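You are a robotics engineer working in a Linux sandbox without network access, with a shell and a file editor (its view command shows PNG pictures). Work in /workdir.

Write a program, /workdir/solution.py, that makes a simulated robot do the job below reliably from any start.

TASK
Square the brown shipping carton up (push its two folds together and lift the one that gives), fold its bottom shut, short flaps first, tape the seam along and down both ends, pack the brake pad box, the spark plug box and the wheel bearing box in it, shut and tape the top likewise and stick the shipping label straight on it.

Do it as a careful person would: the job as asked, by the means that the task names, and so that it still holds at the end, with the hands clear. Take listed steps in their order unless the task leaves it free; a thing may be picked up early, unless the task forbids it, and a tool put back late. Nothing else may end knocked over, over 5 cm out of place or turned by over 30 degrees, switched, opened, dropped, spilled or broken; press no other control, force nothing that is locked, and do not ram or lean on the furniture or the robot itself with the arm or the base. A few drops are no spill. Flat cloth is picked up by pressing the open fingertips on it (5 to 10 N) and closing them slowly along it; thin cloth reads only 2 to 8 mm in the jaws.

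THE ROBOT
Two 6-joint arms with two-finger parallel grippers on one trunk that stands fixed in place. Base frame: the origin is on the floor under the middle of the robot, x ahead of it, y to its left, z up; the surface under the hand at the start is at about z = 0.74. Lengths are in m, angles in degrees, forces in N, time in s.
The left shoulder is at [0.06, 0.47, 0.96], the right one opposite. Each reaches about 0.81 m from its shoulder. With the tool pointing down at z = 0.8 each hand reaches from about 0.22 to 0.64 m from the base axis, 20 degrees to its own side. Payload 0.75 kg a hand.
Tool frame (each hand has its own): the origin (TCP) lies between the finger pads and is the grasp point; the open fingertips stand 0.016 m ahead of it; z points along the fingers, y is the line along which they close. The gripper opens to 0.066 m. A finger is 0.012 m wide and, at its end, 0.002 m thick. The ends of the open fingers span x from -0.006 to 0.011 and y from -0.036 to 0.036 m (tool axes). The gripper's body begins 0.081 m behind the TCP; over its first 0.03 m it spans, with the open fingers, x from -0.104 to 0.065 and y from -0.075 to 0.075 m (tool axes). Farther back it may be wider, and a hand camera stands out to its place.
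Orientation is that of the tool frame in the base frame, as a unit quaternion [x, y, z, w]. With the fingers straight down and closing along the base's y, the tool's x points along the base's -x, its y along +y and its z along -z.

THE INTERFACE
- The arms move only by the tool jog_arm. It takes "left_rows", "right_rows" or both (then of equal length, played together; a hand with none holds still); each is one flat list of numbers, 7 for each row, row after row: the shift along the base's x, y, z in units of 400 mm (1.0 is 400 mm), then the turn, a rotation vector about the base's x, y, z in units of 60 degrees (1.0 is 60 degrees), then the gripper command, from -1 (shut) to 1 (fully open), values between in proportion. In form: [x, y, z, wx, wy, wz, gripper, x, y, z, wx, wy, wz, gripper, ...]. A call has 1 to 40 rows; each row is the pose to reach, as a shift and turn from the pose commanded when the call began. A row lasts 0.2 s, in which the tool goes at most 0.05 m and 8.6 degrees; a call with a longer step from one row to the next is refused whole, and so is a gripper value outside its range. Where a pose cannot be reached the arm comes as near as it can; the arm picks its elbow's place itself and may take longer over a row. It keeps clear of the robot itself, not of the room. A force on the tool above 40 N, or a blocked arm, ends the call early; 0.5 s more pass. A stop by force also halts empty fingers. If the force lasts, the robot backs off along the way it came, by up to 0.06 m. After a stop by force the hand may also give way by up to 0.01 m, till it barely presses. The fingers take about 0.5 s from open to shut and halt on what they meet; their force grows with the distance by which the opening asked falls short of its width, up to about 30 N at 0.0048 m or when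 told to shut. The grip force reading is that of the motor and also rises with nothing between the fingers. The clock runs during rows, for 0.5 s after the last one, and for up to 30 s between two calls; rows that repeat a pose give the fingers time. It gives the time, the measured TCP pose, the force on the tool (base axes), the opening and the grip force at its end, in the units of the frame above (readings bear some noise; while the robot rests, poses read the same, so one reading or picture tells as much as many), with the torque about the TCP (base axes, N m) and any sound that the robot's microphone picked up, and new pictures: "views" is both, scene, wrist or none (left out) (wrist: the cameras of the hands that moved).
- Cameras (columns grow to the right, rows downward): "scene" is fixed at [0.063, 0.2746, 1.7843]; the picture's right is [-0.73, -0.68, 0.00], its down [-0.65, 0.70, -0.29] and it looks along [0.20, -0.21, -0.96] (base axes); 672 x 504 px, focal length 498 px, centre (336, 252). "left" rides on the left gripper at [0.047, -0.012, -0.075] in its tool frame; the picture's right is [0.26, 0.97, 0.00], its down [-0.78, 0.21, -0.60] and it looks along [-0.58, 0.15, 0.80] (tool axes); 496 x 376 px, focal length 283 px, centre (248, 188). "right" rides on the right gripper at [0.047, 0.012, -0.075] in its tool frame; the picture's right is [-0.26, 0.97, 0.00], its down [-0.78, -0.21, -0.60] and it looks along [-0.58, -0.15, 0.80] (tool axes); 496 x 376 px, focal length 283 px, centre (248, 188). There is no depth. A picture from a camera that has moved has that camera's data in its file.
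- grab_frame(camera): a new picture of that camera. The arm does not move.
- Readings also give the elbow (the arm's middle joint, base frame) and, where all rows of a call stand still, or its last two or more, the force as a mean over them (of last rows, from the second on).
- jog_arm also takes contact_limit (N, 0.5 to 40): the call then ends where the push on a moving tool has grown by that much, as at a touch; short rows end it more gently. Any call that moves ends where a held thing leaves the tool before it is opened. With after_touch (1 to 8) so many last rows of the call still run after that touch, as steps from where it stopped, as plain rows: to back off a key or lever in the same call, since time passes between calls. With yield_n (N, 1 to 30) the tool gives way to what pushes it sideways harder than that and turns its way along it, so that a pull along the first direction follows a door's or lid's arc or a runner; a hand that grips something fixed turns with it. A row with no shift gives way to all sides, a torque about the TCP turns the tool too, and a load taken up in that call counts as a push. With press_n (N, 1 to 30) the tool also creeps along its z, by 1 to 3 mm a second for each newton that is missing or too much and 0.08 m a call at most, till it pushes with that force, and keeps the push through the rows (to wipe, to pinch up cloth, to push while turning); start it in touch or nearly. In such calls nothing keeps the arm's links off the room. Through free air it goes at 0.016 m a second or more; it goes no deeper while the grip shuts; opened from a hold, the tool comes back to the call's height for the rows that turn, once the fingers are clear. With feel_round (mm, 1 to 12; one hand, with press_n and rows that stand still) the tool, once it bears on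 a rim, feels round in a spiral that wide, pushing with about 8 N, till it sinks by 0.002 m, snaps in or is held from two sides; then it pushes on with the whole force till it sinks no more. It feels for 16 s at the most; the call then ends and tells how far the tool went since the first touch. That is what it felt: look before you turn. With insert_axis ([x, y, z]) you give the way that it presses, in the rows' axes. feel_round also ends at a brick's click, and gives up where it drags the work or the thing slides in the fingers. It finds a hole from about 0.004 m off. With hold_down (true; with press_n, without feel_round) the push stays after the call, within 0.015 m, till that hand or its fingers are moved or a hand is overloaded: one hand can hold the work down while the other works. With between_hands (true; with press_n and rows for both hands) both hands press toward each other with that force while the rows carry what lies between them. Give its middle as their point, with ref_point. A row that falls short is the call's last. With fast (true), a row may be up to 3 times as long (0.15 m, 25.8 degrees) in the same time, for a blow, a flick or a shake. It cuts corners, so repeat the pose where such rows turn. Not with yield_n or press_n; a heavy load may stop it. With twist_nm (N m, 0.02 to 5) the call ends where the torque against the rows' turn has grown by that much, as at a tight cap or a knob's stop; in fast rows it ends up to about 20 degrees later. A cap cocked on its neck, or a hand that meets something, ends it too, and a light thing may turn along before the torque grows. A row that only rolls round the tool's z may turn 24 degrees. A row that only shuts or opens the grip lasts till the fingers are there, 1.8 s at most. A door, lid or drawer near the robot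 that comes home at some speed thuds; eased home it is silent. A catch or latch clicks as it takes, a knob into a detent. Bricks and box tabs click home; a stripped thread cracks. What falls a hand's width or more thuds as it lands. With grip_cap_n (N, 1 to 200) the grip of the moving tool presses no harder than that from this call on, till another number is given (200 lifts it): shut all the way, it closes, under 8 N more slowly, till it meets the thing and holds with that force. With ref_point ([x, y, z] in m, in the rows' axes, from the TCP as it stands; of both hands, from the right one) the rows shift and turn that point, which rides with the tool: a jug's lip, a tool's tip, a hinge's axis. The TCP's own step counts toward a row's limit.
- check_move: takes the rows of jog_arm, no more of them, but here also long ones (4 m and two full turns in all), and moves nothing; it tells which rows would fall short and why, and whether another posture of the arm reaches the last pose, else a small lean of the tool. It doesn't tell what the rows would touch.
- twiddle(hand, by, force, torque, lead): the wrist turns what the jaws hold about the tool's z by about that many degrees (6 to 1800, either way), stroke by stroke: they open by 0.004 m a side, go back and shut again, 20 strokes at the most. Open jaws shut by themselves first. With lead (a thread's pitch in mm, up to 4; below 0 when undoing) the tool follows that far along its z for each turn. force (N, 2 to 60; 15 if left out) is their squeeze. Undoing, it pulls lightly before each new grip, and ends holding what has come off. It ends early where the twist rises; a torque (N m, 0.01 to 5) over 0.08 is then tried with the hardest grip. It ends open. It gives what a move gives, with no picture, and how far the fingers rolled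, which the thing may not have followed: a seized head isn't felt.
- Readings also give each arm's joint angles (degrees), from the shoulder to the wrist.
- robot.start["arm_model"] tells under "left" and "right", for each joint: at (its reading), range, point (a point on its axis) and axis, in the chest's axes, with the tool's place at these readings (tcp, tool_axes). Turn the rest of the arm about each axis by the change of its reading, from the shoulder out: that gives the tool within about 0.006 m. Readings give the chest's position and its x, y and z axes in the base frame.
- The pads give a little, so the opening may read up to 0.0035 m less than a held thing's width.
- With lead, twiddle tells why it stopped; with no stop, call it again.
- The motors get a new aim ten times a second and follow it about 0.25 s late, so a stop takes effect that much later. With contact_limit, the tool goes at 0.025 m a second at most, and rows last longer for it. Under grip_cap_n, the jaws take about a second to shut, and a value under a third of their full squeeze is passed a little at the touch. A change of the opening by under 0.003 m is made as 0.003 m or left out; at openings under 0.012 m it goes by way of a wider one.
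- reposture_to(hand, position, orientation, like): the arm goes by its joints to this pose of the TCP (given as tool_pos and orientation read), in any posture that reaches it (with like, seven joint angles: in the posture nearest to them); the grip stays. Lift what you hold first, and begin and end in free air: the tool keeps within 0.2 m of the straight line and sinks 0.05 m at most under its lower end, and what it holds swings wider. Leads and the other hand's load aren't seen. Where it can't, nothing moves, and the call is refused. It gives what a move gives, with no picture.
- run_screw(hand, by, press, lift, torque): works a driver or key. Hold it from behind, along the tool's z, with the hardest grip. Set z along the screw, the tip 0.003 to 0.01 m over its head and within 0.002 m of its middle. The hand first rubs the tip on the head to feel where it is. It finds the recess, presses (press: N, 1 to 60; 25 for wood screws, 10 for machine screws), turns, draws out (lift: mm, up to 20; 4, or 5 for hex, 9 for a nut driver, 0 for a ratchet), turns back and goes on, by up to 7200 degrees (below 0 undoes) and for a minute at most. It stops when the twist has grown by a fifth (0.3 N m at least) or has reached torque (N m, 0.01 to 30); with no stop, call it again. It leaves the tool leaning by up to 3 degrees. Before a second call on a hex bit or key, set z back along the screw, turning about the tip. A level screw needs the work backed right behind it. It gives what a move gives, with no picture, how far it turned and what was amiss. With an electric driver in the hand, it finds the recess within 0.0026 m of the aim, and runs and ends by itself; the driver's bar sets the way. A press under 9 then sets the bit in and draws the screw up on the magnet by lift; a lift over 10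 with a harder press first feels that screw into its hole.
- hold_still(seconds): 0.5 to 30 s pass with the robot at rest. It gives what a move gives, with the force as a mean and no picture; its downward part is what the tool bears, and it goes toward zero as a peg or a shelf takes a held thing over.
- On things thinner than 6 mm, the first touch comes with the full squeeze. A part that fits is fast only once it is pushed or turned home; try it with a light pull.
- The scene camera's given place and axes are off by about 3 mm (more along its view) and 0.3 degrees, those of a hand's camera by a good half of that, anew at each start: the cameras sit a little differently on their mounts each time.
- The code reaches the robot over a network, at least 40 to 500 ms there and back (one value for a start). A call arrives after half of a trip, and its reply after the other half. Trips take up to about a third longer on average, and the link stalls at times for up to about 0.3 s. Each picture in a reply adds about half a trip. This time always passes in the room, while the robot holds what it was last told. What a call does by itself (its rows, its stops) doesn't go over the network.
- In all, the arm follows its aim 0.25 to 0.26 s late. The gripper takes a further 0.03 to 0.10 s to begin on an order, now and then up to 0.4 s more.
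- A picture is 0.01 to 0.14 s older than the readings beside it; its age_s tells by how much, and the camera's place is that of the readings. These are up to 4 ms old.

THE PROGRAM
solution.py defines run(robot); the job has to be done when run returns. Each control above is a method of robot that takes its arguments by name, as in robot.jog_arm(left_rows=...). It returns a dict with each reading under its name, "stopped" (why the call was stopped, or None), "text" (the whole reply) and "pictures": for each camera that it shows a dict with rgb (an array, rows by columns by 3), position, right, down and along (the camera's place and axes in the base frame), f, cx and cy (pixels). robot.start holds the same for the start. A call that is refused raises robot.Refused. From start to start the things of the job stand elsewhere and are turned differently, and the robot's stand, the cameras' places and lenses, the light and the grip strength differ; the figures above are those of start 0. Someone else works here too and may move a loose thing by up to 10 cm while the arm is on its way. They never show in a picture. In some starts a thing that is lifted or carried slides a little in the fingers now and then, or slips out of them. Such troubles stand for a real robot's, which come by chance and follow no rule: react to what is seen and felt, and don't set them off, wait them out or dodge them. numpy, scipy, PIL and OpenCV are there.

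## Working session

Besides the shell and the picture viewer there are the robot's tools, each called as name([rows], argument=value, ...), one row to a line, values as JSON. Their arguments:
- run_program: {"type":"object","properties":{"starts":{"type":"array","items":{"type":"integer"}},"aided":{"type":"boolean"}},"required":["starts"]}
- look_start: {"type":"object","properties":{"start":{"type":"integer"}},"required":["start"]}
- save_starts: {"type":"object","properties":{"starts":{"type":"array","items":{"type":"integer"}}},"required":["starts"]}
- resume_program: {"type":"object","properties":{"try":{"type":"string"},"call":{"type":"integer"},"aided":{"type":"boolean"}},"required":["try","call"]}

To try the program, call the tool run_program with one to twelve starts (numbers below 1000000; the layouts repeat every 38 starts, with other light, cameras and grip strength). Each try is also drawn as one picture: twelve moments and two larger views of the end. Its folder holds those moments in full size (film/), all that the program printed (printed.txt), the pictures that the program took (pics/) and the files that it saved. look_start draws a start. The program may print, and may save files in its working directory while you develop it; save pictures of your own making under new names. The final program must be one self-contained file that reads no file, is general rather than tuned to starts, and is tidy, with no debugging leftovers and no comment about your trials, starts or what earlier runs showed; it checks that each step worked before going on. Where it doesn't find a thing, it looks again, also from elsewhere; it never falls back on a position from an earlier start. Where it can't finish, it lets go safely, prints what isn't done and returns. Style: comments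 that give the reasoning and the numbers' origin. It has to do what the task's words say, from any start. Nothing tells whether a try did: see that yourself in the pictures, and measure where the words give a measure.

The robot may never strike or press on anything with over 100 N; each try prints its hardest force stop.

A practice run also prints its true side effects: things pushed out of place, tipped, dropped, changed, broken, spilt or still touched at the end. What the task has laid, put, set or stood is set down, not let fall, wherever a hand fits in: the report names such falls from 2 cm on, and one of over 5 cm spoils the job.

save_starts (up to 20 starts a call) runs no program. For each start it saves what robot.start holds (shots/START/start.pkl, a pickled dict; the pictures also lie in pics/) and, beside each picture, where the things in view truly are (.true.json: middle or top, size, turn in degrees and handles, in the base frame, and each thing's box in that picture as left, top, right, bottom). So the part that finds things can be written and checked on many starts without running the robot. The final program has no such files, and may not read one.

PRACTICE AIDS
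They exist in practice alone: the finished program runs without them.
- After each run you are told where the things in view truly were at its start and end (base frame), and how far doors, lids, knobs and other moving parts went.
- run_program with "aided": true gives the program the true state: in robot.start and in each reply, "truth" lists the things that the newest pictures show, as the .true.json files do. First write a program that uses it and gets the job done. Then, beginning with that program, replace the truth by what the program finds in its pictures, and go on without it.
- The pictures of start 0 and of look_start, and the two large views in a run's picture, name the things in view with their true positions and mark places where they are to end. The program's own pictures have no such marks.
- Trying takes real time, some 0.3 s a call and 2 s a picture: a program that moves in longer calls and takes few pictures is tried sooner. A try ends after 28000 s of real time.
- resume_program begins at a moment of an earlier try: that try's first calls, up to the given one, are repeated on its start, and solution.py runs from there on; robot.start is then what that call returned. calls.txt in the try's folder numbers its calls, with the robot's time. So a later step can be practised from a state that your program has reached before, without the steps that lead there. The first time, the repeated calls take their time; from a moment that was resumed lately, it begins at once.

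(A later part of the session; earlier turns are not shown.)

View /tmp/m.png

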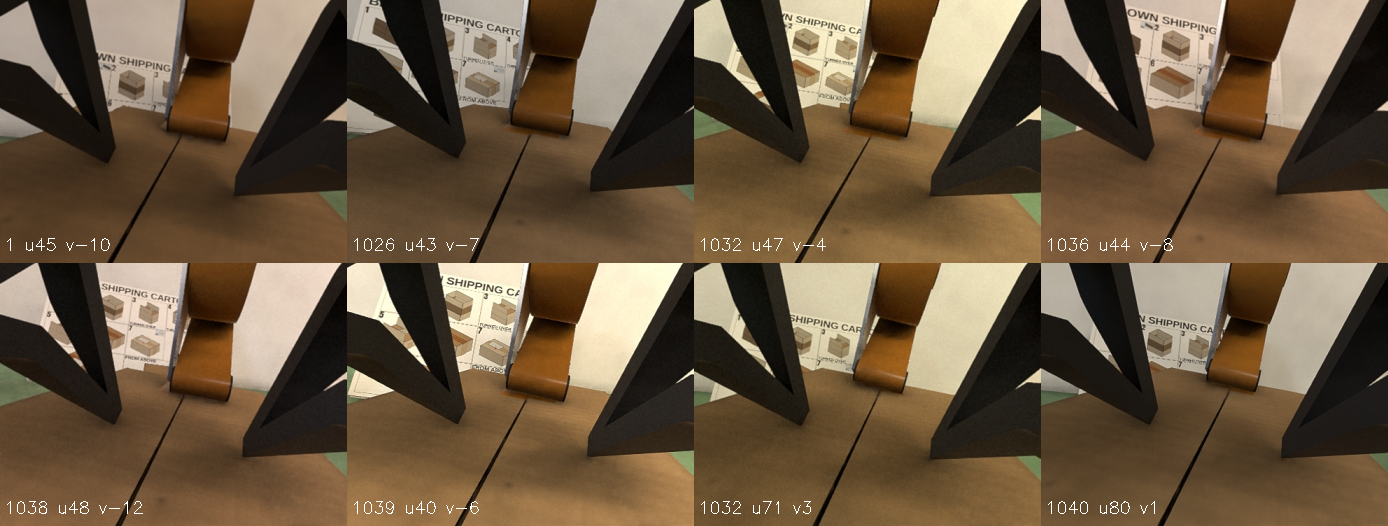

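```bash
cd /workdir; ls src dev keep; wc -l src/*.py
```

```text
dev:
at.py
cal1.py
cal102.pkl
cal102b.pkl
cal2.py
cal3.py
cal4.py
cal5.py
cal6.py
cal_run.py
core.py
dbg.py
dbg_geo.py
e1.py
e10.py
e11.py
e12.py
e13.py
e13_plough.py
e14.py
e15.py
e16.py
e17.py
e18.py
e19.py
e2.py
e20.py
e21.py
e22.py
e23.py
e24.py
e25.py
e26.py
e27.py
e3.py
e4.py
e5.py
e6.py
e7.py
e8.py
e9.py
ed.py
ends.py
face.py
far.py
full.py
gun.py
gun_run.py
k1.py
k2.py
kin.py
last.sh
layouts.py
lib.py
lib0.py
lst.sh
mk.sh
mock.py
mockall.sh
mont.py
p.sh
p4_old.py
p4_tip.py
probe.pkl
q.sh
reach.py
s.py
s2.sh
src_098
src_100
src_103
tail.py
tapelib.py
tapes.py
vis.py
vstat.py

keep:
final_107.py
src_107

src:
dbg.py
dbg_eyes.py
final.sh
head.py
mk.sh
p1_arms.py
p2_things.py
p3_eyes.py
p4_job.py
    48 src/dbg.py
    53 src/dbg_eyes.py
     7 src/head.py
   445 src/p1_arms.py
   110 src/p2_things.py
   435 src/p3_eyes.py
   960 src/p4_job.py
  2058 total
```

```bash
cd /workdir; cat src/p4_job.py | sed -n 1,330p
```

```text
# ------------------------------------------------------------------ the job

GUN_SEAT = tilt(0, 44, 180)     # the hand's orientation in the gun's frame, to within 10 degrees
# The short and the long flaps' angles from upright at the stages of shutting an end.
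OPEN_FLAPS, SHORT_SHUT, HALF_BENT, RESTING, SHUT = (0, 0), (94, 0), (94, 26), (94, 53), (94, 90)
# Opening the carton: the angle of its walls, the left hand's lean, and the newtons along it and down,
# which balance its creases (0.42 N m in all) and its weight.
OPENING = [(2, 33, 0, 0), (2, 33, 14, 0), (8, 33, 14, 1), (16, 33, 13, 1.5), (22, 33, 12, 2), (32, 33, 9, 1.5),
           (44, 33, 7, 1), (56, 33, 6, 1), (68, 33, 5, 1.5), (80, 36, 4, 3), (92, 44, 3, 7)]


class Job:
    def __init__(self, robot):
        self.rig = Rig(robot)
        self.left, self.right = self.arms = self.rig.arms
        self.things = {}        # where the loose things were last seen
        self.taken_from = {}    # the poses in which boxes were picked up
        self.carton = self.work = self.edge = self.view = self.gun_home = self.seat = None
        self.hinge, self.raised = BOTTOM_UP, (0, 0)

    def both(self, poses, steps, **options):
        """Move both hands through poses(*step), which gives a waypoint for each."""
        way = [poses(*step) for step in steps]
        self.rig.move({arm: [w[arm] for w in way] for arm in way[0]}, **{'touching': True, 'turn': 20, 'speed': 0.05, **options})

    def rise(self, height, *arms):
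        self.rig.move({arm: (np.r_[arm.aim[0][:2], max(arm.aim[0][2], height)], None, None, np.zeros(3))
                       for arm in arms or self.arms})

    def park(self, *arms):
        """From here the arms hide nothing on the table from the scene camera."""
        poses = {arm: (np.array([0.22, 0.58 * arm.side, 1.06]), tilt(35 * arm.side, 0), OPEN) for arm in arms or self.arms}
        away = {arm: pose for arm, pose in poses.items() if np.linalg.norm(arm.pos - pose[0]) > 0.03}
        if away:
            self.rig.travel(away)

    def recover(self):
        for _ in range(3):
            try:
                return self.let_go()
            except (Trouble, self.rig.robot.Refused) as trouble:
                print(f'Trying to let go: {trouble}.')

    def let_go(self):
        """After trouble: back away from whatever the hands touch, and put down what they hold."""
        rig, left, right = self.rig, self.left, self.right
        for arm in self.arms:
            if arm.width < 0.004 and arm.holding != 'label':
                arm.unload()
        empty = [arm for arm in self.arms if not arm.holding and arm.pos[2] < 1.04]
        rig.move({arm: [(arm.pos, arm.axes, min(arm.width + 0.025, OPEN), np.zeros(3)), (arm.pos, None)] for arm in empty}, touching=True, wait=3)
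        rig.move({arm: (arm.pos - 0.025 * arm.axes[:, 2] + 0.005 * Z, None) for arm in empty}, speed=0.05)
        self.rise(TABLE + 0.32)
        if right.holding == 'gun':
            self.return_gun()
        for arm in self.arms:
            if arm.holding in BOXES:
                grip, axes = self.taken_from[arm.holding]
                rig.travel({arm: (grip + 0.06 * Z, axes)}, 0.18, 0)
                arm.unload()
                rig.lower(arm, (grip, axes))
                rig.grip(arm, OPEN)
                self.rise(TABLE + 0.25, arm)
        left.holding = None
        self.park()

    def nearer_arm(self, spot):
        return self.left if spot.centre[1] > 0 else self.right

    def obstacles(self, *but):
        return [block for name, spot in self.things.items() if name not in but for block in blocks(name, spot)]

    # -------------------------------------------------------------- looking

    def scene(self):
        """A picture of the table with the arms out of the way."""
        self.park()
        self.view = View(self.rig.look())
        return self.view

    def confirm(self, carton):
        """If someone has moved the carton while the hands were on their way, the table shows where card was."""
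        grid = carton, *[np.arange(-0.3, 0.3, 0.004)] * 2, TABLE
        card = self.view.plan(self.view.mask('card') * (self.view.tone[..., 2] > -0.9), *grid)
        now = View(self.rig.look())
        bared = ndimage.binary_erosion((card > 0.7) & (now.plan(now.mask('table'), *grid) > 0.7))
        print('bared', bared.sum())  # DEBUG
        if bared.sum() > 30:
            raise Trouble('the carton has been moved')

    def survey(self):
        view = self.scene()
        self.edge = find_table_edge(view)
        # Here both arms reach every step of the work, and the carton does not tip over the table's edge.
        self.work = Spot((max(0.35, self.edge + 0.095), 0.005), -21)
        for name in ('gun', 'label', *BOXES):
            self.locate(name, view)
        return view

    def locate(self, name, view=None):
        """Where a loose thing is now. What the scene camera can't see is sought with the hands'
        cameras, beginning where the likeliest match was."""
        spot, share = find_thing(view or self.scene(), name)
        self.report(name, spot, share)  # DEBUG
        outlooks = [np.array([x, y * side, 1.05]) for x, y in ((0.3, 0.25), (0.42, 0.25), (0.3, 0.42), (0.42, 0.42)) for side in (1, -1)]
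        outlooks.sort(key=lambda place: np.linalg.norm(place + 0.05 * X - spot.centre))
        while share < 0.5:
            if not outlooks:
                raise Trouble(f'the {name} is not to be seen')
            arm = self.left if outlooks[0][1] > 0 else self.right
            self.park(*(a for a in self.arms if a is not arm))
            self.rig.travel({arm: (outlooks.pop(0), tilt(0, -10), OPEN)})
            spot, share = find_thing(View(self.rig.look(arm.name)), name)
            self.report(name, spot, share)  # DEBUG
        self.things[name] = spot
        return spot

    def look_closely(self, arm, colours, bodies, point, rise=0.0):
        """Find a thing, given as its bodies where it is thought to be, with the camera of the hand that
        is about to take it. That cancels the errors of the scene camera and of the arm's readings.
        Gives what to add to a point of the thing, and to its yaw, to get the hand's aim."""
        shift, turn, share = View(self.rig.look(arm.name)).fit_pose(colours, bodies, point, rise)
        if share < 0.5:
            raise Trouble('it is not where it was seen')
        return shift, turn

    def find_carton(self, *states, view=None):
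        """The standing carton, with its flaps in one of these states."""
        view = view or self.scene()
        spot, corner, share = max((find_standing(view, self.carton, self.hinge, flaps) for flaps in states), key=lambda fit: fit[2])
        keep(view, carton_bodies(spot, corner, self.hinge, *states[0]))  # DEBUG
        self.report('carton', spot, share, corner)  # DEBUG
        if share < 0.55:
            raise Trouble('the carton does not stand as it should')
        self.carton = spot
        return spot

    # -------------------------------------------------------------- squaring

    def find_lying(self):
        spot, corner, share = find_lying(self.scene())
        self.report('lying', spot, share, corner)  # DEBUG
        if share < 0.5:
            raise Trouble('the carton is not to be seen on its side')
        return spot, corner

    def calibrate(self, carton, corner):
        """The joints' readings are off by a few degrees, which puts a fingertip up to 2 cm from where it
        reads. Pictures of the flat carton with the wrist bent in different ways tell these errors, provided
        that the carton has stayed put meanwhile. Gives the carton as it is seen afterwards."""
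        rig, middle, shots = self.rig, carton(HALF_WIDE * cos(corner), 0, TABLE), []
        for arm in self.arms:
            for toward, lean, roll in ((-60, 40, -90), (0, 60, 150), (60, 60, 150), (0, 40, -60)):
                axes = tilt(azimuth(middle - arm.shoulder) + arm.side * toward, lean, arm.side * roll)
                rig.travel({arm: at(middle, axes, np.array([-0.105, 0.03 * arm.side, 0.26]))})       # it shows between the fingertips
                rig.wait(0.5)
                shots.append((arm, arm.joints, View(rig.look(arm.name))))
            self.park()
        errors, shift, share = find_errors(shots, Spot(middle, carton.yaw).moved(-HALF_WIDE))
        after, corner = self.find_lying()
        print('errors', np.round(errors.ravel(), 1), np.round(1000 * shift[:2]), round(share, 2))  # DEBUG
        if share < 0.45 or np.linalg.norm(after(HALF_WIDE * cos(corner), 0, TABLE) - middle) > 0.005:
            return after, corner
        for arm, error in zip(self.arms, errors):
            arm.correct(error)
        rig.scene_error = shift
        self.survey()
        return self.find_lying()

    def square(self):
        self.survey()
        carton, corner = self.find_lying()
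        for _ in range(2):
            if corner < 15 and not self.left.errors.any():
                carton, corner = self.calibrate(carton, corner)
        for _ in range(2):
            goal = self.room_to_square(carton)
            if corner > 15 or goal is carton:
                break
            print('goal', goal)  # DEBUG
            self.slide_flat(carton, goal)
            carton, corner = self.find_lying()
        if corner < 15 and self.clear_folds(carton):
            carton, corner = self.find_lying()
        if corner < 76:
            self.push_open(carton, corner)
        if not 76 <= self.find_lying()[1] <= 108:
            raise Trouble('the carton does not stay open')

    def in_folds(self, carton, corner, lean, along=0, down=0, outside=0.0, raised=(0, 0), start=2):
        """Poses with a fingertip in the groove of each fold, pushing toward each other. The right hand is
        open and hooks its outer finger under its fold. The left one is shut, to stay clear of the rising wall."""
        # The left hand needs room to lean, so it shoves the carton to the right while that is still easy.
        before, now = np.interp([start, corner], [20, 44], [0, np.clip(carton.centre[1] + 0.03, 0, 0.05)])
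        low = carton(now - before - HALF_LONG, 0, TABLE + 0.002)
        high = low + 2 * HALF_LONG * carton.u + 2 * HALF_WIDE * (cos(corner) * carton.u + sin(corner) * Z) + 0.001 * Z
        low = low + 0.002 * (lean - OPENING[0][1]) * Z      # as it leans, it climbs the wall to keep its rail over the boxes
        poses = {}
        for arm, place, angle, up, opening in zip(self.arms, (low, high), (lean, 18), raised, (0.0, OPEN)):
            inward = arm.side * carton.u
            axes = tilt(azimuth(inward), angle, -90 * arm.side)
            poses[arm] = (*at(place - outside * inward + up * Z, axes, jaw(axes, -inward, 0, opening)), opening,
                          along * inward - down * (arm is self.right) * Z)
        return poses

    def hands_at_folds(self, y):
        """The hands' low points while they open a carton that lies so far to the left, in its frame."""
        spot = Spot((0, y), 0)
        poses = [self.in_folds(spot, *OPENING[0], outside=0.02)] + [self.in_folds(spot, *step) for step in OPENING]
        points = np.vstack([hand_points(*pose) for both in poses for pose in both.values()]) - spot.centre
        return points[points[:, 2] < TABLE + 0.09]

    def room_to_square(self, carton):
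        """The place near the flat carton's own at which the hands get at both folds."""
        obstacles, hands = self.obstacles(), functools.cache(self.hands_at_folds)
        farthest = max(0.56, carton.placed(FLAT_RIM)[:, 0].max())       # the leaflet's stand is beyond

        def cost(spot):
            rim = spot.placed(FLAT_RIM)
            short = (max(0, 0.012 - clearance(spot.placed(hands(spot.centre[1])), obstacles))
                     + max(0, 0.010 - clearance(np.vstack([rim, carton.toward(spot, 0.5).placed(FLAT_RIM)]), obstacles))
                     + max(0, rim[:, 0].max() - farthest) + max(0, self.edge - 0.02 - rim[:, 0].min()))
            awkward = max(0, 0.35 - spot.centre[0]) + max(0, abs(spot.centre[1] - 0.04) - 0.07)       # for the arms
            moved = np.linalg.norm(spot.centre - carton.centre) + 0.002 * abs(spot.yaw - carton.yaw)
            return short + 0.3 * awkward + 0.03 * moved + 0.003 * (moved > 0) + 0.0005 * max(0, abs(spot.yaw + 90) - 10)

        self.cost = cost  # DEBUG
        return min([carton] + [Spot(carton.centre + [dx, dy, 0], yaw) for dx in np.arange(-5, 4) * 0.025
                               for dy in np.arange(-7, 8) * 0.012 for yaw in [carton.yaw, *range(-104, -75, 7)]], key=cost)

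    def clear_folds(self, carton):
        """Move boxes off that are still in the hands' way. Tells whether there were any."""
        needed = carton.placed(self.hands_at_folds(carton.centre[1]))
        near = [name for name in BOXES if clearance(needed, blocks(name, self.things[name])) < 0.009]
        for name in near:
            self.slide_box(name, Block(carton.moved(HALF_WIDE), 2 * FLAT_SPAN, 2 * FLAT_DEPTH, TABLE + 0.02),
                           lambda spot: clearance(needed, blocks(name, spot)))
            self.locate(name)
        return bool(near)

    def slide_flat(self, start, goal):
        """The pads grip the board better than the table does, as long as the hands are upright."""
        def on_top(spot, height, newtons):
            return {arm: (*at(spot(HALF_WIDE - 0.12 * arm.side, 0, TABLE + height), tilt(spot.yaw + 90, 0)), OPEN, -newtons * Z)
                    for arm in self.arms}

        self.rig.travel(on_top(start, 0.12, 0))
        self.confirm(start)
        self.rig.place(on_top(start, 0.03, 0))
        self.both(on_top, [(start, 0.01, 0), (start, 0.01, 6)], speed=0.03)
        self.both(on_top, [(goal, 0.01, 6), (goal, 0.01, 0), (goal, 0.03, 0)], speed=0.04, turn=10)
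        self.rise(TABLE + 0.15)

    def push_open(self, carton, corner):
        """Push the folds together while lifting the right one, and lean the carton on past square,
        for its creases spring back by about 44 degrees."""
        rig, left, right = self.rig, self.left, self.right

        corner = 2 if corner < 15 else corner       # seen from above, the first degrees hardly show
        lean = np.interp(corner, *np.array(OPENING).T[:2])

        def beside(outside, raised):
            return self.in_folds(carton, corner, lean, 0, 0, outside, raised, corner)

        rig.travel(beside(0.02, (0.13 + 0.1 * sin(corner), 0.13)))
        self.confirm(carton)
        rig.place(beside(0.02, (0.015, 0.012)), speed=0.1)
        if corner == 2:     # where the fingertips read when they are on the table tells their true height
            rig.move(beside(0.02, (0.006, 0.006)), speed=0.02)
            sinking = self.arms
            for height in np.arange(0.002, -0.02, -0.002):
                rig.move({arm: beside(0.02, (height, height))[arm] for arm in sinking}, speed=0.02, touching=True)
                sinking = [arm for arm in sinking if arm.lag()[2] > -0.0035]
            self.raised = [(arm.pos + arm.axes @ jaw(arm.axes, arm.side * Y, 0, arm.grip))[2] - TABLE for arm in self.arms]
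            self.raised[1] -= np.clip(self.raised[1] / 2, 0, 0.003)     # too low, it still gets under its fold; too high, it misses
        print('table', np.round(self.raised, 4))  # DEBUG
        for outside in (0.016, 0.012, 0.008, 0.004):
            rig.move(beside(outside, self.raised), speed=0.02)

        def hold(*step):
            return self.in_folds(carton, *step, 0.002, self.raised, corner)

        def lean_on(*steps):
            poses = [hold(angle, 0, *newtons)[right] for angle, *newtons in steps]
            rig.move({right: [right.within_reach(*pose, about=jaw(pose[1], carton.u)) for pose in poses]}, speed=0.06, touching=True)

        for step in OPENING:
            if step[0] >= corner:
                self.both(hold, [step])
            if (right.lag() - left.lag()) @ carton.u > 0.028:
                raise Trouble('the fingers have slipped off the folds')
            if step[0] in (22, 68, 92): self.check(step[0])  # DEBUG
        # From here on the push down keeps the carton from sliding, and the left hand is in the way.
        carton = carton.moved(-left.lag() @ carton.u)
        rig.move({left: (left.pos - 0.015 * carton.u + 0.025 * Z, None, None, np.zeros(3))}, speed=0.04, touching=True)
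        self.check('off')  # DEBUG
        rig.move({left: [(left.aim[0] + 0.04 * Z, None), (left.aim[0] + 0.12 * Z - 0.075 * carton.u, None)]})
        for angle in (104, 112, 120, 128, 135):
            lean_on((angle, 1 + (angle < 120), 8))
            # The wall is a stiff strut: if it keeps the hand outside its arc, the carton lies farther left than thought.
            outside = -right.lag() @ (cos(angle) * carton.u + sin(angle) * Z)
            print('arc', round(1000 * outside))  # DEBUG
            if outside > 0.002:
                carton = carton.moved(outside * cos(angle) / (cos(angle) ** 2 + 0.05))
        self.check('deep')  # DEBUG
        rig.wait(20)
        lean_on((122, 2, 6), (110, 2, 5), (98, 1, 4), (86, 1, 2), (76, 0, 0))
        self.check('back')  # DEBUG
        self.rise(TABLE + 0.24)

    def stand_up(self):
        """A quarter turn between the hands sets the carton on its top flaps. Lying crosswise on the
        walls, the jaws also keep the open carton from shearing."""
        view = self.scene()
        lying, corner, share = find_lying(view)
        if self.carton is None or share > find_standing(view, self.carton, self.hinge, OPEN_FLAPS)[2]:
            if corner < 70:
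                self.square()
                lying, corner = self.find_lying()
            start, end = lying.moved(0.1 * cos(corner), -0.021, 90), Spot((self.work.centre[0] + 0.07, -0.025), 0)
            self.carton = end.moved(-0.054, 0, -90)
            self.quarter_turn(HALF_LONG, (start, 0.14, 3), (end, 0.161, 3), (-45, 45), 90, OPEN)
        self.find_carton(OPEN_FLAPS)

    # -------------------------------------------------------------- flaps

    def set_creases(self):
        """A crease has taken all the set that it will after some 12 seconds."""
```

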